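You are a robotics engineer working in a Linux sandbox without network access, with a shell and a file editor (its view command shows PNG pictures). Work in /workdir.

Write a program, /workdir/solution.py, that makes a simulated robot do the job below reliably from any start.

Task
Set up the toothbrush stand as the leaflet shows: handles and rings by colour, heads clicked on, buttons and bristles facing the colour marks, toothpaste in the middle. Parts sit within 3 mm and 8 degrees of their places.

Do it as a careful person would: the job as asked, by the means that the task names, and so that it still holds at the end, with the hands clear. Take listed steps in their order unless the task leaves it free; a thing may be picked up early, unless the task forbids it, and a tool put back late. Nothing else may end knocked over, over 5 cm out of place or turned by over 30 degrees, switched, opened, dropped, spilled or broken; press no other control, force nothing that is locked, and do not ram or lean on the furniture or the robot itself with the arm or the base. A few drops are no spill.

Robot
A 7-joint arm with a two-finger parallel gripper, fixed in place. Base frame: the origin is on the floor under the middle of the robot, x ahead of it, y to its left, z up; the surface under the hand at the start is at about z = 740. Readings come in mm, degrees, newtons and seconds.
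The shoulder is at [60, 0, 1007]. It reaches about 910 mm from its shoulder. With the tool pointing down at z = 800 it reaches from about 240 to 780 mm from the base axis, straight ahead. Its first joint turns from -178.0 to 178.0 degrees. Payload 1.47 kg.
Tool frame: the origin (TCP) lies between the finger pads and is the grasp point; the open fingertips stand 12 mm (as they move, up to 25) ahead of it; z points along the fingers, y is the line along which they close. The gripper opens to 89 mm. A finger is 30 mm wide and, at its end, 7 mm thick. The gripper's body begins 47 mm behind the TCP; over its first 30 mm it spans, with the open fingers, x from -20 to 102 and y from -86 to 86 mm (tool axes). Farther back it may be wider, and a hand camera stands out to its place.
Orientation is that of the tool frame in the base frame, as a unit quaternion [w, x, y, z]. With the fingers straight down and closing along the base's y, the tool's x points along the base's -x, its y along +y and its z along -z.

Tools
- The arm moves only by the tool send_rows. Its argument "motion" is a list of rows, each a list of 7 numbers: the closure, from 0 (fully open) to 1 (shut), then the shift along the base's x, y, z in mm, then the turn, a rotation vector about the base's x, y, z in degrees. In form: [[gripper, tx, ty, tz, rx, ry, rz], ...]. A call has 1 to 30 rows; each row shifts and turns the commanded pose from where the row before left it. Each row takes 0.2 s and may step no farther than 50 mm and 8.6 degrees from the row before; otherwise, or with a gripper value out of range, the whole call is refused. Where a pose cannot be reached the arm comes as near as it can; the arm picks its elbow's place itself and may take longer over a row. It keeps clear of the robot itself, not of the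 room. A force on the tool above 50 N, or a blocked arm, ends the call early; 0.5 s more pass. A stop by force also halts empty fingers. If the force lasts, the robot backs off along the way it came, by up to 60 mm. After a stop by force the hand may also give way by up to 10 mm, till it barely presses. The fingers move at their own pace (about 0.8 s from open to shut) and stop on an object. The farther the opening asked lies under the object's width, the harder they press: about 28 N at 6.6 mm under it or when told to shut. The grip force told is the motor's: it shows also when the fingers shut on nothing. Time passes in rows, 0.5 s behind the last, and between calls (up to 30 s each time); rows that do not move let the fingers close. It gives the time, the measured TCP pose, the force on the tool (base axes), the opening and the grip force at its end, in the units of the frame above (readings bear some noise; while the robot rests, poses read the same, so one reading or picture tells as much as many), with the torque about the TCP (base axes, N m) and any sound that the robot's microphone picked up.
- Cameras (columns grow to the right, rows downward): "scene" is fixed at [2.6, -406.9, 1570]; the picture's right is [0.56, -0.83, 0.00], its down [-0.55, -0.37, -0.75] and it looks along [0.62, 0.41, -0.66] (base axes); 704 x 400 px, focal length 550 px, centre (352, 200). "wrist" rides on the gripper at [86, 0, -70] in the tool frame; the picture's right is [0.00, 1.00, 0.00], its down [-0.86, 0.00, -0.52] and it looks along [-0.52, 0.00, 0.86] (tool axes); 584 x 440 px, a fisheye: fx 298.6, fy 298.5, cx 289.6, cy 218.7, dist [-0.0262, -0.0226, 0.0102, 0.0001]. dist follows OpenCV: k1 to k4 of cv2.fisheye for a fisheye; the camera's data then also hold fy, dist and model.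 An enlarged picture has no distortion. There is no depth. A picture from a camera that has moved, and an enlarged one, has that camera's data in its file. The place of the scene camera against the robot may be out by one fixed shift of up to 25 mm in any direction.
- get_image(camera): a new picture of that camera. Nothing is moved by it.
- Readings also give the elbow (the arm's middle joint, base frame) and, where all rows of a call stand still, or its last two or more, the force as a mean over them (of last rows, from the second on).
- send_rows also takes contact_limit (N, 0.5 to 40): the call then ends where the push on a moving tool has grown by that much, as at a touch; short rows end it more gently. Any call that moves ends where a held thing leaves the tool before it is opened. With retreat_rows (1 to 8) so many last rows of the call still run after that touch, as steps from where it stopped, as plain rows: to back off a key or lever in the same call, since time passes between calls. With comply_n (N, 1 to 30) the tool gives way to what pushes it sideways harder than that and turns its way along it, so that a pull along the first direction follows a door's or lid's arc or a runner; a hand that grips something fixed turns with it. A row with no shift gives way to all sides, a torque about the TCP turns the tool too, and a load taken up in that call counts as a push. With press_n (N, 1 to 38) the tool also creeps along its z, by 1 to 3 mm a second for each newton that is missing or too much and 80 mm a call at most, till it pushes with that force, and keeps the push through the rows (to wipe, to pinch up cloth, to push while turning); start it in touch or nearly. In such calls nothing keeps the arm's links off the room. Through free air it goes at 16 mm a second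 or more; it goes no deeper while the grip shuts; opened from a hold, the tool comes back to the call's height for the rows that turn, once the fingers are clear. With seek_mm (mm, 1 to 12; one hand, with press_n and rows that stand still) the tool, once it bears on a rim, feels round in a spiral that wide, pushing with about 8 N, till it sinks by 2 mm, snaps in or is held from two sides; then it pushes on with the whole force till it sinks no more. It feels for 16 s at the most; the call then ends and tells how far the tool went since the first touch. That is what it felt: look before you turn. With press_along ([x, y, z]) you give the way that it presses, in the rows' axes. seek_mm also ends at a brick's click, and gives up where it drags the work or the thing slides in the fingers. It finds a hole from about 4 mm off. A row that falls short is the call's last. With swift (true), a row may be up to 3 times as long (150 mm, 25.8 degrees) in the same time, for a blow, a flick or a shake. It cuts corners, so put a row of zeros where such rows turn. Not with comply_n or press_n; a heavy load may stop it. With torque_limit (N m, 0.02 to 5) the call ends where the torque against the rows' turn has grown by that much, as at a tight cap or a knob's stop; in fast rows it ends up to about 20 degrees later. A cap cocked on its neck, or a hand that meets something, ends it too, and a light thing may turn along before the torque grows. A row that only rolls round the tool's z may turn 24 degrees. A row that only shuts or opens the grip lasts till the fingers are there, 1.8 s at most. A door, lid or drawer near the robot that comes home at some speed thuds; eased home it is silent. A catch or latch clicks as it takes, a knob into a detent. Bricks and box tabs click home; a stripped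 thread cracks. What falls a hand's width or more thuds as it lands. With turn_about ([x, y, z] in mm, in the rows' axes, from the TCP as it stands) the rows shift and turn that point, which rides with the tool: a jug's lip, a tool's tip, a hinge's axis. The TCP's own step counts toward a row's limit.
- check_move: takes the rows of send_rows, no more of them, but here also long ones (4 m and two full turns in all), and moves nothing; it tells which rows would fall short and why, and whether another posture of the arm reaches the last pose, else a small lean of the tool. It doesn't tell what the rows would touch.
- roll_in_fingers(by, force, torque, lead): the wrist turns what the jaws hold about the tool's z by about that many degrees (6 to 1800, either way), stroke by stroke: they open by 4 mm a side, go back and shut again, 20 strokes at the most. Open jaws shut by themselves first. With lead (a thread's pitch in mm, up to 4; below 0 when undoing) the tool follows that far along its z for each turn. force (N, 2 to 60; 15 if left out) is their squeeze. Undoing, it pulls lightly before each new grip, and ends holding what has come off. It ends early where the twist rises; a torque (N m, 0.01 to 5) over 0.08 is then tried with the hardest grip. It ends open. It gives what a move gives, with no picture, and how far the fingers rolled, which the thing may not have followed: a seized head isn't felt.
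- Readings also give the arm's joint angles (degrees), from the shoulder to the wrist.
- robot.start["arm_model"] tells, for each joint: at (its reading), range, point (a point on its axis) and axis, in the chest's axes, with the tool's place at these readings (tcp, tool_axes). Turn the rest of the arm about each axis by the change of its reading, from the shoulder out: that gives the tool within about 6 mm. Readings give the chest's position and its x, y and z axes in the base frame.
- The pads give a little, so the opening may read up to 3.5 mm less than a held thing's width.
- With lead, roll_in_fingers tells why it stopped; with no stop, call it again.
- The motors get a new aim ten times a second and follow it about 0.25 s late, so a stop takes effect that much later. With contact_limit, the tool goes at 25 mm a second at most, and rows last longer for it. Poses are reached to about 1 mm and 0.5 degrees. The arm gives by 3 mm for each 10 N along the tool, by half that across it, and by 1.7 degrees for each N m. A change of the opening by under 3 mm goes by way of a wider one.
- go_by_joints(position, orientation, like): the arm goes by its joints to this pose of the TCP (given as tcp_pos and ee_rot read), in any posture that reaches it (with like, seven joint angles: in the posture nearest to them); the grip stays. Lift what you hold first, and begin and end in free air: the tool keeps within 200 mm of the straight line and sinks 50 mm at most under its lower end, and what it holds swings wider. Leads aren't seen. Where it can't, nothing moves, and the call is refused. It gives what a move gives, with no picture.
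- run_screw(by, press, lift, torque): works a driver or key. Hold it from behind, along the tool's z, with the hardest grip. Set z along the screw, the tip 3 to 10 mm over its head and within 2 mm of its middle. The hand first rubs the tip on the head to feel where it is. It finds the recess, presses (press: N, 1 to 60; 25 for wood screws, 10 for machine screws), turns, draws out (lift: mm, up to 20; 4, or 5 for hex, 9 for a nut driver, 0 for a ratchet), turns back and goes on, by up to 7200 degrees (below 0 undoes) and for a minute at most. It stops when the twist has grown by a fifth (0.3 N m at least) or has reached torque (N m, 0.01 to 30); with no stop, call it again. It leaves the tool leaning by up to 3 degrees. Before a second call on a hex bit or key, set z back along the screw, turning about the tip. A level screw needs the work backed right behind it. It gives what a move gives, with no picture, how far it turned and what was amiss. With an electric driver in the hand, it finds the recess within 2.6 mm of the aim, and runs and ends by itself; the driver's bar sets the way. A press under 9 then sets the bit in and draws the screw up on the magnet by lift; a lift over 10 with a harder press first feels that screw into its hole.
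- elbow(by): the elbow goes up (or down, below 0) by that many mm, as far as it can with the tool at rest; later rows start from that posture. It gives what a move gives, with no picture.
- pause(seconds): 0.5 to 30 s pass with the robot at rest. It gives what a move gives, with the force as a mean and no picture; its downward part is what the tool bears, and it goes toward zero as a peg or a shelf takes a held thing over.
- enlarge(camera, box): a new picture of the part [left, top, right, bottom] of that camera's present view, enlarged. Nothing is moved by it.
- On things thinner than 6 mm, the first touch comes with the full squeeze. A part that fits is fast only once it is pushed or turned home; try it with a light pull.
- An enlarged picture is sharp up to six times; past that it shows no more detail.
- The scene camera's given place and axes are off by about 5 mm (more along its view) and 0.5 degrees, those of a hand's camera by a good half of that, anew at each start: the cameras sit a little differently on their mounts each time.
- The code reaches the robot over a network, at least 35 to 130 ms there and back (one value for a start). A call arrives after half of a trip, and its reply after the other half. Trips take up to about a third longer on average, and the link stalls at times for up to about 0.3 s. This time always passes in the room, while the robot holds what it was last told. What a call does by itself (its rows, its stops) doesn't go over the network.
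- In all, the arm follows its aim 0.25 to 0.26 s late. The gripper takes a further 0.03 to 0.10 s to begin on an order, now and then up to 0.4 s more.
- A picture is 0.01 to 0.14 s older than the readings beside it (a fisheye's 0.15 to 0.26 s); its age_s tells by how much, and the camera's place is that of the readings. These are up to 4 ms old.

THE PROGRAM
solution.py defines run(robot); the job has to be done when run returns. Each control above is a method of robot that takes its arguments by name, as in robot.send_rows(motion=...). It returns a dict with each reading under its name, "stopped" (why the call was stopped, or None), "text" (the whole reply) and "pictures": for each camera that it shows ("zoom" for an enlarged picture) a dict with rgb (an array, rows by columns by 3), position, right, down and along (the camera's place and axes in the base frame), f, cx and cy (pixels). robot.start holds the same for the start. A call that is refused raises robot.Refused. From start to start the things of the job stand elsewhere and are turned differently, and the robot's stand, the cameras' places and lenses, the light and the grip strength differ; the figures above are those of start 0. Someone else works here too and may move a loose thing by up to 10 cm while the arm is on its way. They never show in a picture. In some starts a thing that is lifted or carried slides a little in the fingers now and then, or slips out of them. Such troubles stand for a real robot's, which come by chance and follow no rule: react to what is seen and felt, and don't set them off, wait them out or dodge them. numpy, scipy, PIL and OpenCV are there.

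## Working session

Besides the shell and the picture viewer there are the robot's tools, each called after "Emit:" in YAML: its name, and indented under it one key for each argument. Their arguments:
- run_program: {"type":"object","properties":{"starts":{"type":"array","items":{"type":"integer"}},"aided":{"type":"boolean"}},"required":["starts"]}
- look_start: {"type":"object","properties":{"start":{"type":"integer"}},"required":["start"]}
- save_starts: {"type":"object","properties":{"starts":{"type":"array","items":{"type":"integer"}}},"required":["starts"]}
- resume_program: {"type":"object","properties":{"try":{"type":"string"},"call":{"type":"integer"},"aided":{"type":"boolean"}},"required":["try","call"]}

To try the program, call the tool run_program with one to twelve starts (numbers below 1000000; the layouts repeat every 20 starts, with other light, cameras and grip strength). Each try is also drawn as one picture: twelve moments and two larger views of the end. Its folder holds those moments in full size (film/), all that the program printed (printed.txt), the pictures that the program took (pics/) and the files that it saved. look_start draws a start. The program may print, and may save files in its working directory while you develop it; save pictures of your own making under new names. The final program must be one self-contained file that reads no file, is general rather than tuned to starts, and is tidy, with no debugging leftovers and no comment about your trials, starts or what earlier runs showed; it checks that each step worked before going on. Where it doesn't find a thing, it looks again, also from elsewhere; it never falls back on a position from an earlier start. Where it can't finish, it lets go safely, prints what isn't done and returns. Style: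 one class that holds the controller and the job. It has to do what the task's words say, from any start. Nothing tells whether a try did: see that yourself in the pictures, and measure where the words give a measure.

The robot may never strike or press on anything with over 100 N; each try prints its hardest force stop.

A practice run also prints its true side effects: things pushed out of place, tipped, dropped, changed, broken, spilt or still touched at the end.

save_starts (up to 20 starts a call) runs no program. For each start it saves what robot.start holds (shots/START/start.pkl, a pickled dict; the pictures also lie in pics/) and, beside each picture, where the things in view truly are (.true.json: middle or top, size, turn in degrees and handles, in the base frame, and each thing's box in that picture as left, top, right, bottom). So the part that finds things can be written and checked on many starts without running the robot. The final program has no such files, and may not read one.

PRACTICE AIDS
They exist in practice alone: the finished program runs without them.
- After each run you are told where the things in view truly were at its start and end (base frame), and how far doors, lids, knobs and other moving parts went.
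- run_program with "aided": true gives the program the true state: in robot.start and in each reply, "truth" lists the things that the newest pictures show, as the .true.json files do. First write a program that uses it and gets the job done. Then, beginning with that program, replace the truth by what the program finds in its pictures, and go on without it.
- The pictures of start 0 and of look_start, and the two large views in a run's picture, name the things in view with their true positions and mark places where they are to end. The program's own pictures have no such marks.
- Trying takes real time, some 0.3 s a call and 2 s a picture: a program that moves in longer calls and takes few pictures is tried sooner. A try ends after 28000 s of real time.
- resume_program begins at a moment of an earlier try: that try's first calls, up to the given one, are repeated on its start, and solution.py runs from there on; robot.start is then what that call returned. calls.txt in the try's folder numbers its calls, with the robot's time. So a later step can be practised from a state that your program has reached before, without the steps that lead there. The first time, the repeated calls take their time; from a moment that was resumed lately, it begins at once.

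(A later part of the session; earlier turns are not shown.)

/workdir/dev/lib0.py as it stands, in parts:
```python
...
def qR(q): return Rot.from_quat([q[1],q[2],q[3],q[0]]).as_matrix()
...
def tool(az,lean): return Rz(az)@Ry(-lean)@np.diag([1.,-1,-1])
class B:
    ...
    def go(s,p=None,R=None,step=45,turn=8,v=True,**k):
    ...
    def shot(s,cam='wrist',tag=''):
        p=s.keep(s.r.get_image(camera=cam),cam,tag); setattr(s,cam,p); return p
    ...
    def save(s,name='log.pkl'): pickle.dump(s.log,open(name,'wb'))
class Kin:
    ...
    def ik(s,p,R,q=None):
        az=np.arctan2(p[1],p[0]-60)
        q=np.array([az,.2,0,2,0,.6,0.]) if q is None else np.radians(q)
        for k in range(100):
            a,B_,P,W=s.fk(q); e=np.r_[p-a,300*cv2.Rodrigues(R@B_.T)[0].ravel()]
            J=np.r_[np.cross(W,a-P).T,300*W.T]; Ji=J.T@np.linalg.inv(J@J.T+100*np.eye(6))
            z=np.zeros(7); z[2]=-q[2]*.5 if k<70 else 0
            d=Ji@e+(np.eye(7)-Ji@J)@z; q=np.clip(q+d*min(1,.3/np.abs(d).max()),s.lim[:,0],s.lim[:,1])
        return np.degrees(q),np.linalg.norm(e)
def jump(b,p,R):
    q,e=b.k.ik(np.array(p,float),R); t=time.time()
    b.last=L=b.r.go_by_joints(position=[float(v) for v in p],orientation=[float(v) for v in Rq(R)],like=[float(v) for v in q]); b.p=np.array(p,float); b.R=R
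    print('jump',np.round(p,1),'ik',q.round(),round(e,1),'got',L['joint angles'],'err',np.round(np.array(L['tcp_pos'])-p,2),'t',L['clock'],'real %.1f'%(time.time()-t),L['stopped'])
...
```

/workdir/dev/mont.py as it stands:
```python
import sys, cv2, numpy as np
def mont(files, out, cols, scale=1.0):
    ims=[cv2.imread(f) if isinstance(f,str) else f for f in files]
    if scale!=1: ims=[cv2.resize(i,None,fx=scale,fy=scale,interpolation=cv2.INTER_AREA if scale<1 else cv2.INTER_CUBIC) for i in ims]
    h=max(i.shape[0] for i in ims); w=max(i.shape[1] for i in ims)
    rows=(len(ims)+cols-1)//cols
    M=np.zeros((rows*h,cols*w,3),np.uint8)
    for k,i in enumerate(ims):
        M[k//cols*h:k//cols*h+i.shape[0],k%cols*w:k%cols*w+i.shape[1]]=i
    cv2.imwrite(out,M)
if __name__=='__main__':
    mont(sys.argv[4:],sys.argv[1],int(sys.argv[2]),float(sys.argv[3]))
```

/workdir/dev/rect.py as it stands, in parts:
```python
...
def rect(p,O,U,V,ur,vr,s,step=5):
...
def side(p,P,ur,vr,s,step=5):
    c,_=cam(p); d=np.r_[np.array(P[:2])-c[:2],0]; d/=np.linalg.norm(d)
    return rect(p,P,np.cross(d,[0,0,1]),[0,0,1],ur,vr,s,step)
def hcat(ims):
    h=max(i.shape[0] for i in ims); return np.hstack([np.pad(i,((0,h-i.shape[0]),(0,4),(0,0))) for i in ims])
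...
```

```bash
cd /workdir; R=$(ls -d runs/* | tail -1); grep -e jump -e TRUTH -e down -e 'grip 0' -e left $R/log.txt | cut -c1-200; cat > dev/h.py <<E
import sys; sys.path.insert(0,'dev')
import rect as r, pickle, numpy as np, cv2
from lib0 import qR
L=pickle.load(open('$R/log.pkl','rb')); print([p['tag'] for p in L])
e=r.e.copy(); r.e=np.zeros(6); ims=[]
for p in L:
    if p['tag'].startswith('hand') and (p['opening']<50 or p['tag'] in('hand1','hand2')):
        R=qR(p['rot']); U=R[:,0] if p['tag'] in('hand0','hand3') else R[:,1]
        ims.append(r.rect(p,p['tcp'],U,R[:,2],(-110,130) if p['tag'] in('hand0','hand3') else (-110,110),(-190,60),2.4,20))
cv2.imwrite('view/a.png',r.hcat(ims[:3]))
E
python3 dev/h.py
```

```text
jump [ 640.  -60. 1130.] ik [  11.   39.    0.   43.  -41.  112. -127.] 0.0 got [11.5, 38.6, -1.3, 43.8, -40.2, 111.5, -127.5] err [-0.2 -0.2 -0.1] t 3.1 real 0.8 None
jump [ 640.  -60. 1130.] ik [ 11.  39.  -0.  43. -41. 112. -37.] 0.0 got [11.2, 39.1, -0.2, 43.3, -41.3, 112.1, -37.1] err [0.1 0.4 0. ] t 8.4 real 1.0 None
jump [ 640.  -60. 1130.] ik [ 11.  39.  -0.  43. -41. 112. 143.] 0.0 got [12.8, 38.6, -4.4, 43.9, -38.3, 111.0, 142.1] err [-0.2 -0.4 -0.2] t 16.3 real 1.5 None
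jump [ 640.  -60. 1130.] ik [ 11.  39.  -0.  43. -41. 112.  53.] 0.0 got [11.3, 38.7, -0.7, 43.9, -40.9, 111.7, 53.0] err [-0.1 -0.5 -0.4] t 22.4 real 1.0 None
jump [ 600 -100 1050] ik [-14.  -8.  -0. 127.  35.  29. -52.] 0.0 got [-9.9, -8.4, -3.8, 127.0, 35.0, 29.0, -52.0] err [-0.6 -0.7 -0.3] t 28.6 real 1.1 None
grip 0 14.2 28.3 [-0.5, 1.0, 1.0] [737.0, -128.4, 781.2] 42.5
  down [555.6, -31.3, 771.4] [0.3, 0.6, 1.0] [0.01, 0.01, 0.01] 14.2 stopped in row 7: the force on the tool changed by as much as was asked; the commanded pose now lies on the row's line, as far alon
  TRUTH {'name': 'brush head', 'centre': [561.0, -40.0, 776.0], 'size': [14.0, 18.0, 72.0], 'yaw': -150.0, 'tilt': 0, 'foot_top_z': [740.0, 812.0]}
jump [ 500  -60 1050] ik [  -4.  -31.   -0.  149.  -43.   27. -121.] 0.0 got [-4.4, -31.4, 0.5, 148.7, -42.3, 27.1, -121.7] err [-0.1 -0.4  0.5] t 60.5 real 1.6 None
['hand0', 'hand0', 'arm', 'hand1', 'hand1', 'arm', 'hand2', 'hand2', 'arm', 'hand3', 'hand3', 'arm', 'head', 'head', 'held', 't', 'headside', 'headside']
```

View /workdir/view/a.png

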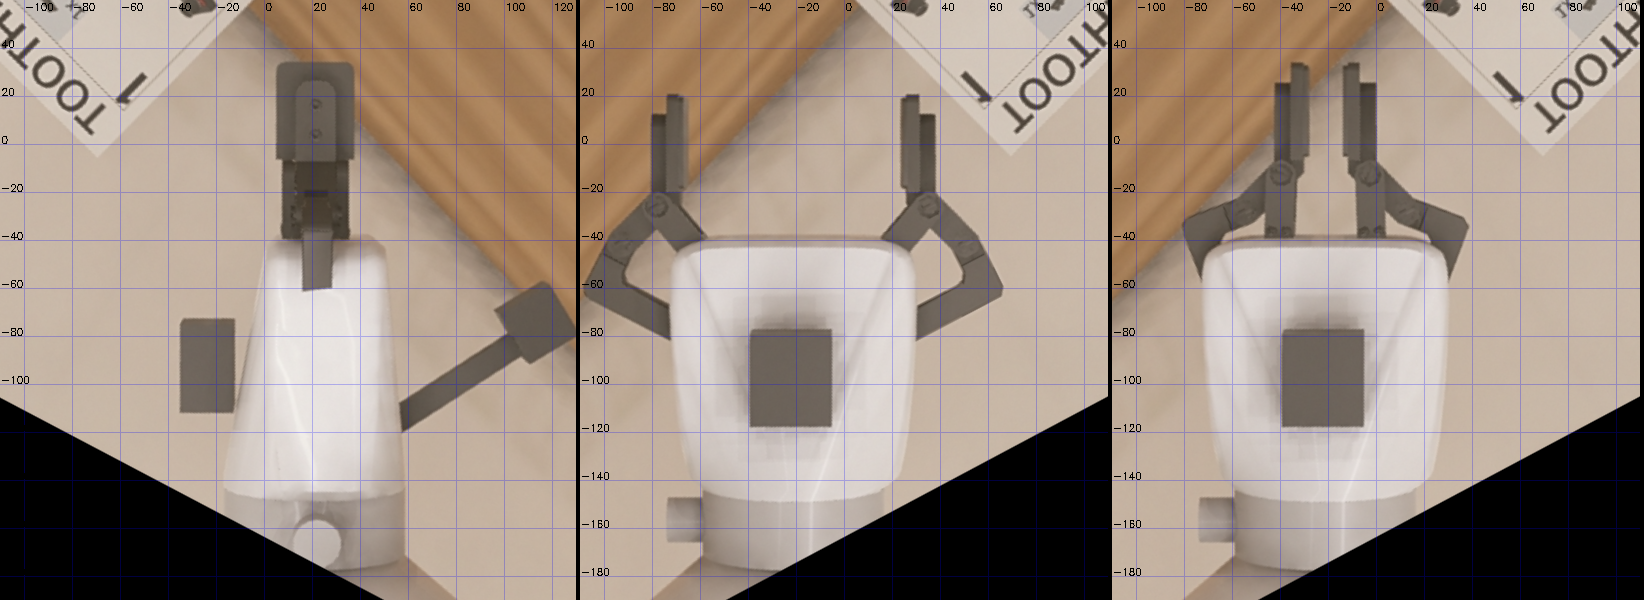

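```bash
cd /workdir; cat > dev/h.py <<E
import sys; sys.path.insert(0,'dev')
import rect as r, pickle, numpy as np, cv2
L=pickle.load(open('runs/008_start0/log.pkl','rb')); M=[p for p in pickle.load(open('runs/004_start0/log.pkl','rb')) if p['tag']=='head']
S=[p for p in L if p['tag']=='headside']; H=[p for p in L if p['tag']=='head']
a=np.radians(-150); V=[-np.sin(a),np.cos(a),0]
P=np.array([561,-40,740.])+2*np.array(V)
print(S[0]['position'],P)
a=np.radians(-78); U2=[np.cos(a),np.sin(a),0]; V2=[-np.sin(a),np.cos(a),0]
ims=[r.rect(S[0],P,V,[0,0,1],(-16,14),(-3,76),8),r.side(M[1],[729,-35.6,750],(-12,12),(-3,40),13),r.side(M[0],[729,-35.6,750],(-12,12),(35,76),13),r.rect(H[1],[746.6,-125.5,815],U2,V2,(-14,14),(-16,14),14)]
cv2.imwrite('view/a.png',r.hcat(ims))
E
python3 dev/h.py
```

```text
[ 404.3 -122.9  987.5] [562.         -41.73205081 740.        ]
```

View /workdir/view/a.png

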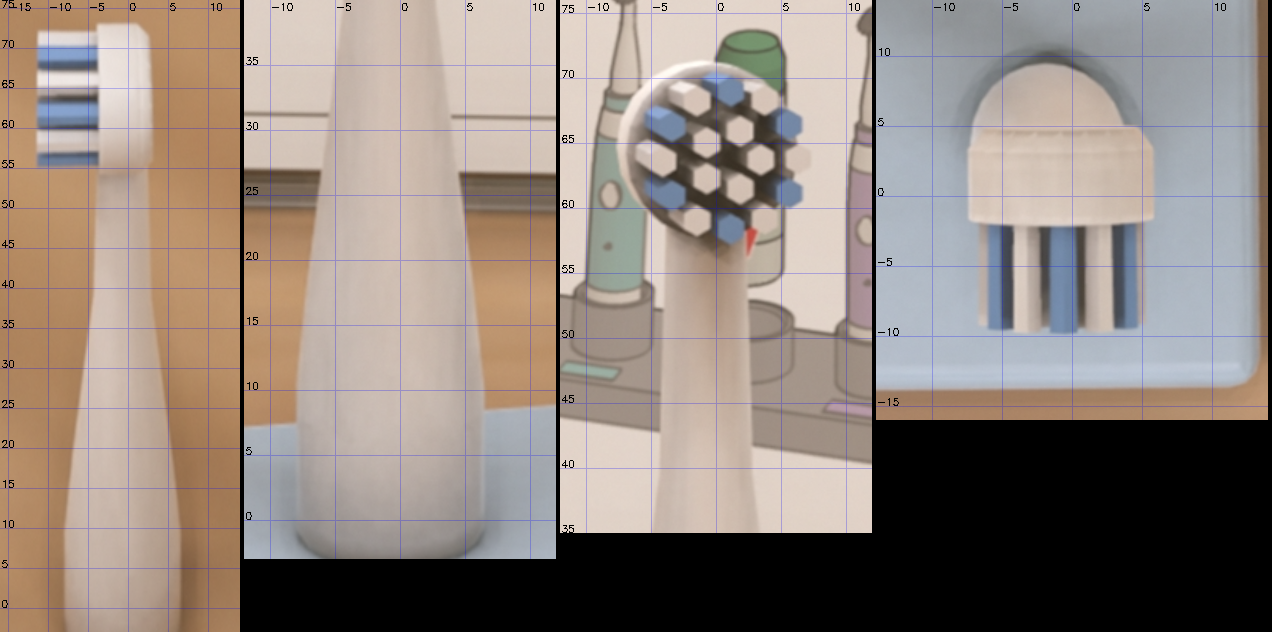

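```bash
cd /workdir; sed -i 's/d\*min(1,.3\/np.abs(d).max())/d*min(1,.3\/(1e-9+np.abs(d).max()))/' dev/lib0.py; cat dev/lib0.py > solution.py; cat >> solution.py <<'E'
import builtins
def run(robot):
    b=B(robot); b.k=Kin(robot.start)
    f=open('log.txt','w'); globals()['print']=lambda *a: builtins.print(*a,file=f,flush=True)
    b.go([b.p[0],b.p[1],1100])
    for i,az in enumerate((30,0,-30)):
        P=[60+540*np.cos(np.radians(az)),540*np.sin(np.radians(az)),1060]
        if i==0: jump(b,P,tool(az,45))
        else: b.go(P,tool(az,45))
        b.last=robot.pause(seconds=.6); b.shot(tag='survey')
    b.shot('scene',tag='scene')
    b.save()
E
```

```text
(no output)
```

Emit:
run_program:
  starts: [20,21,22,23,24,25,26,27,28,29]
  aided: true

```text
start 20: the program ran to its end; ended at 13 s after 11 calls; force stops 0; side effects: none; picture: runs/009_start20/film.png
truly, at the start (base frame, mm): toothbrush stand middle [666.0, 187.0, 766.0], turned -29.0 degrees; toothpaste dispenser middle [602.0, -242.0, 811.0], turned 50.0 degrees; red toothbrush handle middle [739.0, 458.0, 824.0], turned -73.0 degrees; red ring middle [538.0, -133.0, 744.0], turned 160.0 degrees; teal toothbrush handle middle [575.0, 412.0, 824.0], turned -91.0 degrees; teal ring middle [565.0, 38.0, 744.0], turned 109.0 degrees; purple toothbrush handle middle [606.0, 495.0, 824.0], turned -146.0 degrees; purple ring middle [606.0, -98.0, 744.0], turned 86.0 degrees; orange toothbrush handle middle [638.0, 369.0, 824.0], turned -89.0 degrees; orange ring middle [455.0, 88.0, 744.0], turned 97.0 degrees; brush head middle [717.0, 9.0, 786.0], turned -78.0 degrees; brush head middle [727.0, -36.0, 786.0], turned -78.0 degrees; brush head middle [737.0, -81.0, 786.0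], turned -78.0 degrees; brush head middle [747.0, -125.0, 786.0], turned -78.0 degrees
truly, at the end (base frame, mm): toothbrush stand middle [666.0, 187.0, 766.0], turned -29.0 degrees; toothpaste dispenser middle [602.0, -242.0, 811.0], turned 50.0 degrees; red toothbrush handle middle [739.0, 458.0, 824.0], turned -73.0 degrees; red ring middle [538.0, -133.0, 744.0], turned 160.0 degrees; teal toothbrush handle middle [575.0, 412.0, 824.0], turned -91.0 degrees; teal ring middle [565.0, 38.0, 744.0], turned 109.0 degrees; purple toothbrush handle middle [606.0, 495.0, 824.0], turned -146.0 degrees; purple ring middle [606.0, -98.0, 744.0], turned 86.0 degrees; orange toothbrush handle middle [638.0, 369.0, 824.0], turned -89.0 degrees; brush head middle [717.0, 9.0, 786.0], turned -78.0 degrees; brush head middle [727.0, -36.0, 786.0], turned -78.0 degrees; brush head middle [737.0, -81.0, 786.0], turned -78.0 degrees; brush head middle [747.0, -125.0, 786.0], turned -78.0 degrees; brush head rack middle [734.0, -58.0, 751.0], turned -78.0 degrees

start 21: the program ran to its end; ended at 12 s after 11 calls; force stops 0; side effects: none; picture: runs/009_start21/film.png
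truly, at the start (base frame, mm): toothbrush stand middle [739.0, 102.0, 766.0], turned -73.0 degrees; toothpaste dispenser middle [811.0, -263.0, 811.0], turned 148.0 degrees; red toothbrush handle middle [694.0, 488.0, 824.0], turned -49.0 degrees; red ring middle [446.0, -139.0, 744.0], turned -121.0 degrees; teal toothbrush handle middle [592.0, 275.0, 824.0], turned -97.0 degrees; teal ring middle [495.0, 27.0, 744.0], turned -66.0 degrees; purple toothbrush handle middle [704.0, 418.0, 824.0], turned -149.0 degrees; purple ring middle [437.0, -85.0, 744.0], turned -171.0 degrees; orange toothbrush handle middle [649.0, 315.0, 824.0], turned -56.0 degrees; orange ring middle [615.0, 56.0, 744.0], turned -41.0 degrees; brush head middle [661.0, -142.0, 786.0], turned -99.0 degrees; brush head middle [653.0, -188.0, 786.0], turned -99.0 degrees; brush head middle [646.0, -233.0, 786.0], turned -99.0 degrees; brush head middle [639.0, -279.0, 786.0], turned -99.0 degrees
truly, at the end (base frame, mm): toothbrush stand middle [739.0, 102.0, 766.0], turned -73.0 degrees; toothpaste dispenser middle [811.0, -263.0, 811.0], turned 148.0 degrees; red toothbrush handle middle [694.0, 488.0, 824.0], turned -49.0 degrees; red ring middle [446.0, -139.0, 744.0], turned -121.0 degrees; teal toothbrush handle middle [592.0, 275.0, 824.0], turned -97.0 degrees; purple toothbrush handle middle [704.0, 418.0, 824.0], turned -149.0 degrees; purple ring middle [437.0, -85.0, 744.0], turned -171.0 degrees; orange toothbrush handle middle [649.0, 315.0, 824.0], turned -56.0 degrees; orange ring middle [615.0, 56.0, 744.0], turned -41.0 degrees; brush head middle [661.0, -142.0, 786.0], turned -99.0 degrees; brush head middle [653.0, -188.0, 786.0], turned -99.0 degrees; brush head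 middle [646.0, -233.0, 786.0], turned -99.0 degrees; brush head middle [639.0, -279.0, 786.0], turned -99.0 degrees; brush head rack middle [651.0, -211.0, 751.0], turned -99.0 degrees

start 22: the program ran to its end; ended at 13 s after 11 calls; force stops 0; side effects: none; picture: runs/009_start22/film.png
truly, at the start (base frame, mm): toothbrush stand middle [602.0, 97.0, 766.0], turned -2.0 degrees; toothpaste dispenser middle [534.0, -37.0, 811.0], turned 151.0 degrees; red toothbrush handle middle [499.0, 344.0, 824.0], turned -73.0 degrees; red ring middle [592.0, -248.0, 744.0], turned 87.0 degrees; teal toothbrush handle middle [484.0, 207.0, 824.0], turned -111.0 degrees; teal ring middle [465.0, -15.0, 744.0], turned 41.0 degrees; purple toothbrush handle middle [612.0, 386.0, 824.0], turned -104.0 degrees; purple ring middle [409.0, -78.0, 744.0], turned -103.0 degrees; orange toothbrush handle middle [808.0, 155.0, 824.0], turned -107.0 degrees; orange ring middle [607.0, -59.0, 744.0], turned -168.0 degrees; brush head middle [695.0, -192.0, 786.0], turned -61.0 degrees; brush head middle [717.0, -233.0, 786.0], turned -61.0 degrees; brush head middle [739.0, -273.0, 786.0], turned -61.0 degrees; brush head middle [761.0, -313.0, 786.0], turned -61.0 degrees; brush head rack middle [729.0, -252.0, 751.0], turned -61.0 degrees
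truly, at the end (base frame, mm): toothbrush stand middle [602.0, 97.0, 766.0], turned -2.0 degrees; toothpaste dispenser middle [534.0, -37.0, 811.0], turned 151.0 degrees; red toothbrush handle middle [499.0, 344.0, 824.0], turned -73.0 degrees; red ring middle [592.0, -248.0, 744.0], turned 87.0 degrees; teal toothbrush handle middle [484.0, 207.0, 824.0], turned -111.0 degrees; teal ring middle [465.0, -15.0, 744.0], turned 41.0 degrees; purple toothbrush handle middle [612.0, 386.0, 824.0], turned -104.0 degrees; purple ring middle [409.0, -78.0, 744.0], turned -103.0 degrees; orange toothbrush handle middle [808.0, 155.0, 824.0], turned -107.0 degrees; orange ring middle [607.0, -59.0, 744.0], turned -168.0 degrees; brush head middle [695.0, -192.0, 786.0], turned -61.0 degrees; brush head middle [717.0, -233.0, 786.0], turned -61.0 degrees; brush head middle [739.0, -273.0, 786.0], turned -61.0 degrees; brush head middle [761.0, -313.0, 786.0], turned -61.0 degrees; brush head rack middle [729.0, -252.0, 751.0], turned -61.0 degrees

start 23: the program ran to its end; ended at 13 s after 11 calls; force stops 0; side effects: none; picture: runs/009_start23/film.png
truly, at the start (base frame, mm): toothbrush stand middle [744.0, 28.0, 766.0], turned -153.0 degrees; toothpaste dispenser middle [731.0, -140.0, 811.0], turned -158.0 degrees; red toothbrush handle middle [578.0, 261.0, 824.0], turned -64.0 degrees; red ring middle [477.0, -346.0, 744.0], turned -149.0 degrees; teal toothbrush handle middle [500.0, 143.0, 824.0], turned -101.0 degrees; teal ring middle [621.0, -201.0, 744.0], turned -100.0 degrees; purple toothbrush handle middle [579.0, 187.0, 824.0], turned -133.0 degrees; purple ring middle [551.0, -219.0, 744.0], turned 61.0 degrees; orange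 toothbrush handle middle [701.0, 222.0, 824.0], turned -85.0 degrees; orange ring middle [526.0, -163.0, 744.0], turned -52.0 degrees; brush head middle [653.0, -261.0, 786.0], turned -107.0 degrees; brush head middle [639.0, -305.0, 786.0], turned -107.0 degrees; brush head middle [625.0, -349.0, 786.0], turned -107.0 degrees; brush head middle [612.0, -393.0, 786.0], turned -107.0 degrees; brush head rack middle [634.0, -327.0, 751.0], turned -107.0 degrees
truly, at the end (base frame, mm): toothbrush stand middle [744.0, 28.0, 766.0], turned -153.0 degrees; toothpaste dispenser middle [731.0, -140.0, 811.0], turned -158.0 degrees; red toothbrush handle middle [578.0, 261.0, 824.0], turned -64.0 degrees; red ring middle [477.0, -346.0, 744.0], turned -149.0 degrees; teal toothbrush handle middle [500.0, 143.0, 824.0], turned -101.0 degrees; teal ring middle [621.0, -201.0, 744.0], turned -100.0 degrees; purple toothbrush handle middle [579.0, 187.0, 824.0], turned -133.0 degrees; purple ring middle [551.0, -219.0, 744.0], turned 61.0 degrees; orange toothbrush handle middle [701.0, 222.0, 824.0], turned -85.0 degrees; orange ring middle [526.0, -163.0, 744.0], turned -52.0 degrees; brush head middle [653.0, -261.0, 786.0], turned -107.0 degrees; brush head middle [639.0, -305.0, 786.0], turned -107.0 degrees; brush head middle [625.0, -349.0, 786.0], turned -107.0 degrees; brush head middle [612.0, -393.0, 786.0], turned -107.0 degrees; brush head rack middle [634.0, -327.0, 751.0], turned -107.0 degrees

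start 24: the program ran to its end; ended at 12 s after 11 calls; force stops 0; side effects: none; picture: runs/009_start24/film.png
truly, at the start (base frame, mm): toothbrush stand middle [651.0, -54.0, 766.0], turned -18.0 degrees; toothpaste dispenser middle [537.0, -211.0, 811.0], turned 137.0 degrees; red toothbrush handle middle [723.0, 113.0, 824.0], turned -56.0 degrees; red ring middle [484.0, -422.0, 744.0], turned -101.0 degrees; teal toothbrush handle middle [524.0, 94.0, 824.0], turned -129.0 degrees; teal ring middle [735.0, -318.0, 744.0], turned 69.0 degrees; purple toothbrush handle middle [846.0, 195.0, 824.0], turned -139.0 degrees; purple ring middle [432.0, -316.0, 744.0], turned -26.0 degrees; orange toothbrush handle middle [712.0, 177.0, 824.0], turned -58.0 degrees; orange ring middle [602.0, -237.0, 744.0], turned 91.0 degrees; brush head middle [618.0, -330.0, 786.0], turned -86.0 degrees; brush head middle [621.0, -376.0, 786.0], turned -86.0 degrees; brush head middle [623.0, -422.0, 786.0], turned -86.0 degrees; brush head middle [626.0, -468.0, 786.0], turned -86.0 degrees
truly, at the end (base frame, mm): toothbrush stand middle [651.0, -54.0, 766.0], turned -18.0 degrees; toothpaste dispenser middle [537.0, -211.0, 811.0], turned 137.0 degrees; red toothbrush handle middle [723.0, 113.0, 824.0], turned -56.0 degrees; red ring middle [484.0, -422.0, 744.0], turned -101.0 degrees; teal toothbrush handle middle [524.0, 94.0, 824.0], turned -129.0 degrees; teal ring middle [735.0, -318.0, 744.0], turned 69.0 degrees; purple toothbrush handle middle [846.0, 195.0, 824.0], turned -139.0 degrees; purple ring middle [432.0, -316.0, 744.0], turned -26.0 degrees; orange toothbrush handle middle [712.0, 177.0, 824.0], turned -58.0 degrees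; orange ring middle [602.0, -237.0, 744.0], turned 91.0 degrees; brush head middle [618.0, -330.0, 786.0], turned -86.0 degrees; brush head middle [621.0, -376.0, 786.0], turned -86.0 degrees; brush head middle [623.0, -422.0, 786.0], turned -86.0 degrees; brush head middle [626.0, -468.0, 786.0], turned -86.0 degrees; brush head rack middle [624.0, -399.0, 751.0], turned -86.0 degrees

start 25: the program ran to its end; ended at 13 s after 11 calls; force stops 0; side effects: none; picture: runs/009_start25/film.png
truly, at the start (base frame, mm): toothbrush stand middle [742.0, 114.0, 766.0], turned -76.0 degrees; toothpaste dispenser middle [530.0, -127.0, 811.0], turned -123.0 degrees; red toothbrush handle middle [580.0, 404.0, 824.0], turned -47.0 degrees; red ring middle [510.0, -248.0, 744.0], turned 8.0 degrees; teal toothbrush handle middle [478.0, 260.0, 824.0], turned -99.0 degrees; teal ring middle [480.0, 29.0, 744.0], turned 12.0 degrees; purple toothbrush handle middle [597.0, 346.0, 824.0], turned -114.0 degrees; purple ring middle [448.0, -110.0, 744.0], turned 58.0 degrees; orange toothbrush handle middle [664.0, 327.0, 824.0], turned -106.0 degrees; orange ring middle [552.0, 68.0, 744.0], turned -83.0 degrees; brush head middle [773.0, -147.0, 786.0], turned -115.0 degrees; brush head middle [753.0, -188.0, 786.0], turned -115.0 degrees; brush head middle [734.0, -230.0, 786.0], turned -115.0 degrees; brush head middle [714.0, -272.0, 786.0], turned -115.0 degrees
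truly, at the end (base frame, mm): toothbrush stand middle [742.0, 114.0, 766.0], turned -76.0 degrees; toothpaste dispenser middle [530.0, -127.0, 811.0], turned -123.0 degrees; red toothbrush handle middle [580.0, 404.0, 824.0], turned -47.0 degrees; red ring middle [510.0, -248.0, 744.0], turned 8.0 degrees; teal toothbrush handle middle [478.0, 260.0, 824.0], turned -99.0 degrees; teal ring middle [480.0, 29.0, 744.0], turned 12.0 degrees; purple toothbrush handle middle [597.0, 346.0, 824.0], turned -114.0 degrees; purple ring middle [448.0, -110.0, 744.0], turned 58.0 degrees; orange toothbrush handle middle [664.0, 327.0, 824.0], turned -106.0 degrees; orange ring middle [552.0, 68.0, 744.0], turned -83.0 degrees; brush head middle [773.0, -147.0, 786.0], turned -115.0 degrees; brush head middle [753.0, -188.0, 786.0], turned -115.0 degrees; brush head middle [734.0, -230.0, 786.0], turned -115.0 degrees; brush head middle [714.0, -272.0, 786.0], turned -115.0 degrees; brush head rack middle [745.0, -210.0, 751.0], turned -115.0 degrees

start 26: the program ran to its end; ended at 13 s after 11 calls; force stops 0; side effects: none; picture: runs/009_start26/film.png
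truly, at the start (base frame, mm): toothbrush stand middle [717.0, 96.0, 766.0], turned -121.0 degrees; toothpaste dispenser middle [574.0, -164.0, 811.0], turned 1.0 degrees; red toothbrush handle middle [604.0, 422.0, 824.0], turned -109.0 degrees; red ring middle [592.0, -276.0, 744.0], turned 6.0 degrees; teal toothbrush handle middle [531.0, 368.0, 824.0], turned -70.0 degrees; teal ring middle [512.0, -59.0, 744.0], turned 31.0 degrees; purple toothbrush handle middle [615.0, 352.0, 824.0], turned -84.0 degrees; purple ring middle [473.0, -111.0, 744.0], turned 144.0 degrees; orange toothbrush handle middle [718.0, 378.0, 824.0], turned -42.0 degrees; orange ring middle [566.0, -105.0, 744.0], turned 106.0 degrees; brush head middle [685.0, -107.0, 786.0], turned -94.0 degrees; brush head middle [682.0, -153.0, 786.0], turned -94.0 degrees; brush head middle [679.0, -199.0, 786.0], turned -94.0 degrees; brush head middle [676.0, -244.0, 786.0], turned -94.0 degrees
truly, at the end (base frame, mm): toothbrush stand middle [717.0, 96.0, 766.0], turned -121.0 degrees; toothpaste dispenser middle [574.0, -164.0, 811.0], turned 1.0 degrees; red toothbrush handle middle [604.0, 422.0, 824.0], turned -109.0 degrees; red ring middle [592.0, -276.0, 744.0], turned 6.0 degrees; teal toothbrush handle middle [531.0, 368.0, 824.0], turned -70.0 degrees; teal ring middle [512.0, -59.0, 744.0], turned 31.0 degrees; purple toothbrush handle middle [615.0, 352.0, 824.0], turned -84.0 degrees; purple ring middle [473.0, -111.0, 744.0], turned 144.0 degrees; orange toothbrush handle middle [718.0, 378.0, 824.0], turned -42.0 degrees; orange ring middle [566.0, -105.0, 744.0], turned 106.0 degrees; brush head middle [685.0, -107.0, 786.0], turned -94.0 degrees; brush head middle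 [682.0, -153.0, 786.0], turned -94.0 degrees; brush head middle [679.0, -199.0, 786.0], turned -94.0 degrees; brush head middle [676.0, -244.0, 786.0], turned -94.0 degrees; brush head rack middle [682.0, -176.0, 751.0], turned -94.0 degrees

start 27: the program ran to its end; ended at 12 s after 11 calls; force stops 0; side effects: none; picture: runs/009_start27/film.png
truly, at the start (base frame, mm): toothbrush stand middle [679.0, 72.0, 766.0], turned 177.0 degrees; toothpaste dispenser middle [804.0, -104.0, 811.0], turned 71.0 degrees; red toothbrush handle middle [546.0, 350.0, 824.0], turned -56.0 degrees; red ring middle [544.0, -299.0, 744.0], turned 15.0 degrees; teal toothbrush handle middle [566.0, 276.0, 824.0], turned -82.0 degrees; teal ring middle [566.0, -155.0, 744.0], turned -157.0 degrees; purple toothbrush handle middle [604.0, 336.0, 824.0], turned -107.0 degrees; purple ring middle [595.0, -215.0, 744.0], turned 111.0 degrees; orange toothbrush handle middle [767.0, 224.0, 824.0], turned -56.0 degrees; orange ring middle [523.0, -58.0, 744.0], turned -173.0 degrees; brush head middle [659.0, -92.0, 786.0], turned -72.0 degrees; brush head middle [673.0, -136.0, 786.0], turned -72.0 degrees; brush head middle [687.0, -179.0, 786.0], turned -72.0 degrees; brush head middle [702.0, -223.0, 786.0], turned -72.0 degrees; brush head rack middle [682.0, -157.0, 751.0], turned -72.0 degrees
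truly, at the end (base frame, mm): toothbrush stand middle [679.0, 72.0, 766.0], turned 177.0 degrees; toothpaste dispenser middle [804.0, -104.0, 811.0], turned 71.0 degrees; red toothbrush handle middle [546.0, 350.0, 824.0], turned -56.0 degrees; red ring middle [544.0, -299.0, 744.0], turned 15.0 degrees; teal toothbrush handle middle [566.0, 276.0, 824.0], turned -82.0 degrees; teal ring middle [566.0, -155.0, 744.0], turned -157.0 degrees; purple toothbrush handle middle [604.0, 336.0, 824.0], turned -107.0 degrees; purple ring middle [595.0, -215.0, 744.0], turned 111.0 degrees; orange toothbrush handle middle [767.0, 224.0, 824.0], turned -56.0 degrees; brush head middle [659.0, -92.0, 786.0], turned -72.0 degrees; brush head middle [673.0, -136.0, 786.0], turned -72.0 degrees; brush head middle [687.0, -179.0, 786.0], turned -72.0 degrees; brush head middle [702.0, -223.0, 786.0], turned -72.0 degrees; brush head rack middle [682.0, -157.0, 751.0], turned -72.0 degrees

start 28: the program ran to its end; ended at 12 s after 11 calls; force stops 0; side effects: none; picture: runs/009_start28/film.png
truly, at the start (base frame, mm): toothbrush stand middle [693.0, 56.0, 766.0], turned -40.0 degrees; toothpaste dispenser middle [724.0, -131.0, 811.0], turned 35.0 degrees; red toothbrush handle middle [640.0, 287.0, 824.0], turned -101.0 degrees; red ring middle [391.0, -227.0, 744.0], turned -46.0 degrees; teal toothbrush handle middle [483.0, 184.0, 824.0], turned -127.0 degrees; teal ring middle [669.0, -141.0, 744.0], turned -102.0 degrees; purple toothbrush handle middle [606.0, 238.0, 824.0], turned -111.0 degrees; purple ring middle [505.0, -238.0, 744.0], turned 15.0 degrees; orange toothbrush handle middle [775.0, 263.0, 824.0], turned -106.0 degrees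; orange ring middle [603.0, -139.0, 744.0], turned 97.0 degrees; brush head middle [651.0, -249.0, 786.0], turned -97.0 degrees; brush head middle [645.0, -295.0, 786.0], turned -97.0 degrees; brush head middle [639.0, -341.0, 786.0], turned -97.0 degrees; brush head middle [633.0, -386.0, 786.0], turned -97.0 degrees; brush head rack middle [643.0, -318.0, 751.0], turned -97.0 degrees
truly, at the end (base frame, mm): toothbrush stand middle [693.0, 56.0, 766.0], turned -40.0 degrees; toothpaste dispenser middle [724.0, -131.0, 811.0], turned 35.0 degrees; red toothbrush handle middle [640.0, 287.0, 824.0], turned -101.0 degrees; red ring middle [391.0, -227.0, 744.0], turned -46.0 degrees; teal toothbrush handle middle [483.0, 184.0, 824.0], turned -127.0 degrees; teal ring middle [669.0, -141.0, 744.0], turned -102.0 degrees; purple toothbrush handle middle [606.0, 238.0, 824.0], turned -111.0 degrees; purple ring middle [505.0, -238.0, 744.0], turned 15.0 degrees; orange toothbrush handle middle [775.0, 263.0, 824.0], turned -106.0 degrees; orange ring middle [603.0, -139.0, 744.0], turned 97.0 degrees; brush head middle [651.0, -249.0, 786.0], turned -97.0 degrees; brush head middle [645.0, -295.0, 786.0], turned -97.0 degrees; brush head middle [639.0, -341.0, 786.0], turned -97.0 degrees; brush head middle [633.0, -386.0, 786.0], turned -97.0 degrees; brush head rack middle [643.0, -318.0, 751.0], turned -97.0 degrees; leaflet middle [846.0, -443.0, 873.0], turned -86.0 degrees

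start 29: the program ran to its end; ended at 12 s after 11 calls; force stops 0; side effects: none; picture: runs/009_start29/film.png
truly, at the start (base frame, mm): toothbrush stand middle [698.0, -33.0, 766.0], turned 110.0 degrees; toothpaste dispenser middle [746.0, -475.0, 811.0], turned 143.0 degrees; red toothbrush handle middle [728.0, 176.0, 824.0], turned -79.0 degrees; red ring middle [501.0, -393.0, 744.0], turned -97.0 degrees; teal toothbrush handle middle [469.0, 142.0, 824.0], turned -105.0 degrees; teal ring middle [555.0, -202.0, 744.0], turned -44.0 degrees; purple toothbrush handle middle [600.0, 278.0, 824.0], turned -123.0 degrees; purple ring middle [512.0, -246.0, 744.0], turned 102.0 degrees; orange toothbrush handle middle [657.0, 172.0, 824.0], turned -43.0 degrees; orange ring middle [538.0, -98.0, 744.0], turned -159.0 degrees; brush head middle [674.0, -290.0, 786.0], turned -91.0 degrees; brush head middle [674.0, -336.0, 786.0], turned -91.0 degrees; brush head middle [673.0, -382.0, 786.0], turned -91.0 degrees; brush head middle [672.0, -428.0, 786.0], turned -91.0 degrees
truly, at the end (base frame, mm): toothbrush stand middle [698.0, -33.0, 766.0], turned 110.0 degrees; toothpaste dispenser middle [746.0, -475.0, 811.0], turned 143.0 degrees; red toothbrush handle middle [728.0, 176.0, 824.0], turned -79.0 degrees; red ring middle [501.0, -393.0, 744.0], turned -97.0 degrees; teal toothbrush handle middle [469.0, 142.0, 824.0], turned -105.0 degrees; teal ring middle [555.0, -202.0, 744.0], turned -44.0 degrees; purple toothbrush handle middle [600.0, 278.0, 824.0], turned -123.0 degrees; purple ring middle [512.0, -246.0, 744.0], turned 102.0 degrees; orange toothbrush handle middle [657.0, 172.0, 824.0], turned -43.0 degrees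; orange ring middle [538.0, -98.0, 744.0], turned -159.0 degrees; brush head middle [674.0, -290.0, 786.0], turned -91.0 degrees; brush head middle [674.0, -336.0, 786.0], turned -91.0 degrees; brush head middle [673.0, -382.0, 786.0], turned -91.0 degrees; brush head middle [672.0, -428.0, 786.0], turned -91.0 degrees; brush head rack middle [675.0, -359.0, 751.0], turned -91.0 degrees
```

```bash
cd /workdir; cat > dev/col.py <<'E'
import sys; sys.path.insert(0,'dev')
import pickle,numpy as np,cv2,glob,json
from mont import mont
np.set_printoptions(precision=2,suppress=True,linewidth=170)
ims=[]
def proj(p,X):
    v=np.array([p['right'],p['down'],p['along']])@(np.array(X)-p['position']); r=np.hypot(*v[:2]); th=np.arctan2(r,v[2]); k=p['dist']
    return np.array([p['cx'],p['cy']])+p['f']*th*(1+k[0]*th**2+k[1]*th**4+k[2]*th**6)*v[:2]/r
print('wood rgb | log R/G, log B/G, logV minus wood')
for d in sorted(glob.glob('runs/009_*')):
    L=pickle.load(open(d+'/log.pkl','rb')); ims.append(L[1]['rgb'][...,::-1].copy())
    T={t['name']:t for p in L for t in p['truth']}
    def col(p,X):
        u=proj(p,X).round().astype(int); return np.median(p['rgb'][u[1]-1:u[1]+2,u[0]-1:u[0]+2].reshape(-1,3),0)
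    f=lambda c:np.log([c[0]/c[1],c[2]/c[1],c.max()])
    w=[np.median(p['rgb'][100:300,150:430].reshape(-1,3),0) for p in L[:3]]
    o=[f(col(L[0],np.array(T[c+' toothbrush handle']['centre'])-[0,0,15]))-f(w[0]) for c in('red','orange','teal','purple')]
    o+=[f(col(L[2],np.array(T['toothpaste dispenser']['centre'])+[0,0,z]))-f(w[2]) for z in(65,0)]
    o+=[f(col(L[2],T['brush head rack']['centre']))-f(w[2])] if 'brush head rack' in T else []
    print(d[-2:],w[0],w[2],f(w[1])[:2],*o,T.get('leaflet',{}).get('size',''))
mont(ims[:6],'view/a.png',3,1)
E
python3 dev/col.py
```

```text
wood rgb | log R/G, log B/G, logV minus wood
20 [171. 138. 103.] [174. 143. 110.] [ 0.19 -0.29] [ 0.43  0.11 -0.01] [ 0.2  -0.5   0.11] [-0.71  0.21 -0.35] [ 0.07  0.61 -0.35] [-0.49  0.03 -0.01] [-0.46  0.02 -0.1 ] [-0.31  0.32  0.04] [420.0, 193.0, 265.0]
21 [161. 128.  95.] [153. 124.  92.] [ 0.23 -0.3 ] [ 0.39  0.15 -0.01] [-0.01  0.06  0.14] [-0.22  0.25  0.15] [ 0.06  0.65 -0.21] [-0.51  0.07  0.01] [-0.18  0.25  0.16] [-0.28  0.37  0.  ] 
22 [166. 132.  98.] [169. 136. 101.] [ 0.23 -0.31] [-0.12  0.2   0.07] [-0.13  0.19  0.1 ] [-0.24  0.2  -0.14] [ 0.06  0.63 -0.3 ] [-0.11  0.11 -0.85] [-0.09  0.05 -1.18] [-0.3   0.36  0.  ] 
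23 [178. 144. 108.] [176. 145. 110.] [ 0.22 -0.28] [-0.2   0.26  0.2 ] [-0.02  0.08  0.13] [-0.7   0.2  -0.39] [-0.09  0.37 -0.06] [-0.5   0.06 -0.02] [-0.18  0.25  0.12] [-0.3   0.35  0.06] 
24 [180. 147. 109.] [174. 146. 109.] [ 0.21 -0.29] [0.55 0.08 0.  ] [ 0.19 -0.52  0.12] [-0.1   0.05 -0.8 ] [ 0.07  0.65 -0.22] [-0.42  0.1   0.04] [-0.43  0.09  0.01] [-0.28  0.36  0.07] 
25 [236. 190. 143.] [243. 200. 151.] [ 0.2  -0.28] [ 0.13  0.18 -0.04] [ 0.17 -0.48  0.08] [-0.18  0.23  0.06] [ 0.06  0.61 -0.23] [-0.06  0.06 -0.8 ] [-0.4  -0.05 -0.36] [-0.29  0.35  0.04] [420.0, 193.0, 265.0]
26 [153. 116.  80.] [180. 139.  97.] [ 0.27 -0.36] [ 0.55  0.09 -0.07] [0.   0.01 0.14] [-0.36  0.2  -0.34] [-0.02  0.5  -0.23] [-0.09  0.07 -0.75] [-0.38 -0.05 -0.41] [-0.31  0.37 -0.06] 
27 [194. 152. 112.] [180. 142. 105.] [ 0.24 -0.3 ] [-0.08  0.22  0.12] [ 0.2  -0.48  0.13] [-0.19  0.25  0.12] [ 0.01  0.57 -0.37] [-0.51  0.06 -0.07] [-0.19  0.25  0.08] [-0.31  0.35 -0.02] 
28 [203. 158. 114.] [173. 138. 102.] [ 0.26 -0.33] [0.47 0.13 0.01] [-0.08  0.15  0.15] [-0.63  0.19 -0.49] [-0.18  0.26  0.17] [-0.48  0.04 -0.04] [-0.17  0.21  0.11] [-0.29  0.34 -0.01] [420.0, 193.0, 265.0]
29 [160. 130. 103.] [172. 142. 113.] [ 0.22 -0.23] [0.56 0.09 0.01] [ 0.21 -0.5   0.1 ] [-0.69  0.18 -0.43] [-0.19  0.26  0.22] [-0.49  0.07  0.06] [-0.19  0.25  0.2 ] [-0.3   0.36  0.13] 
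```

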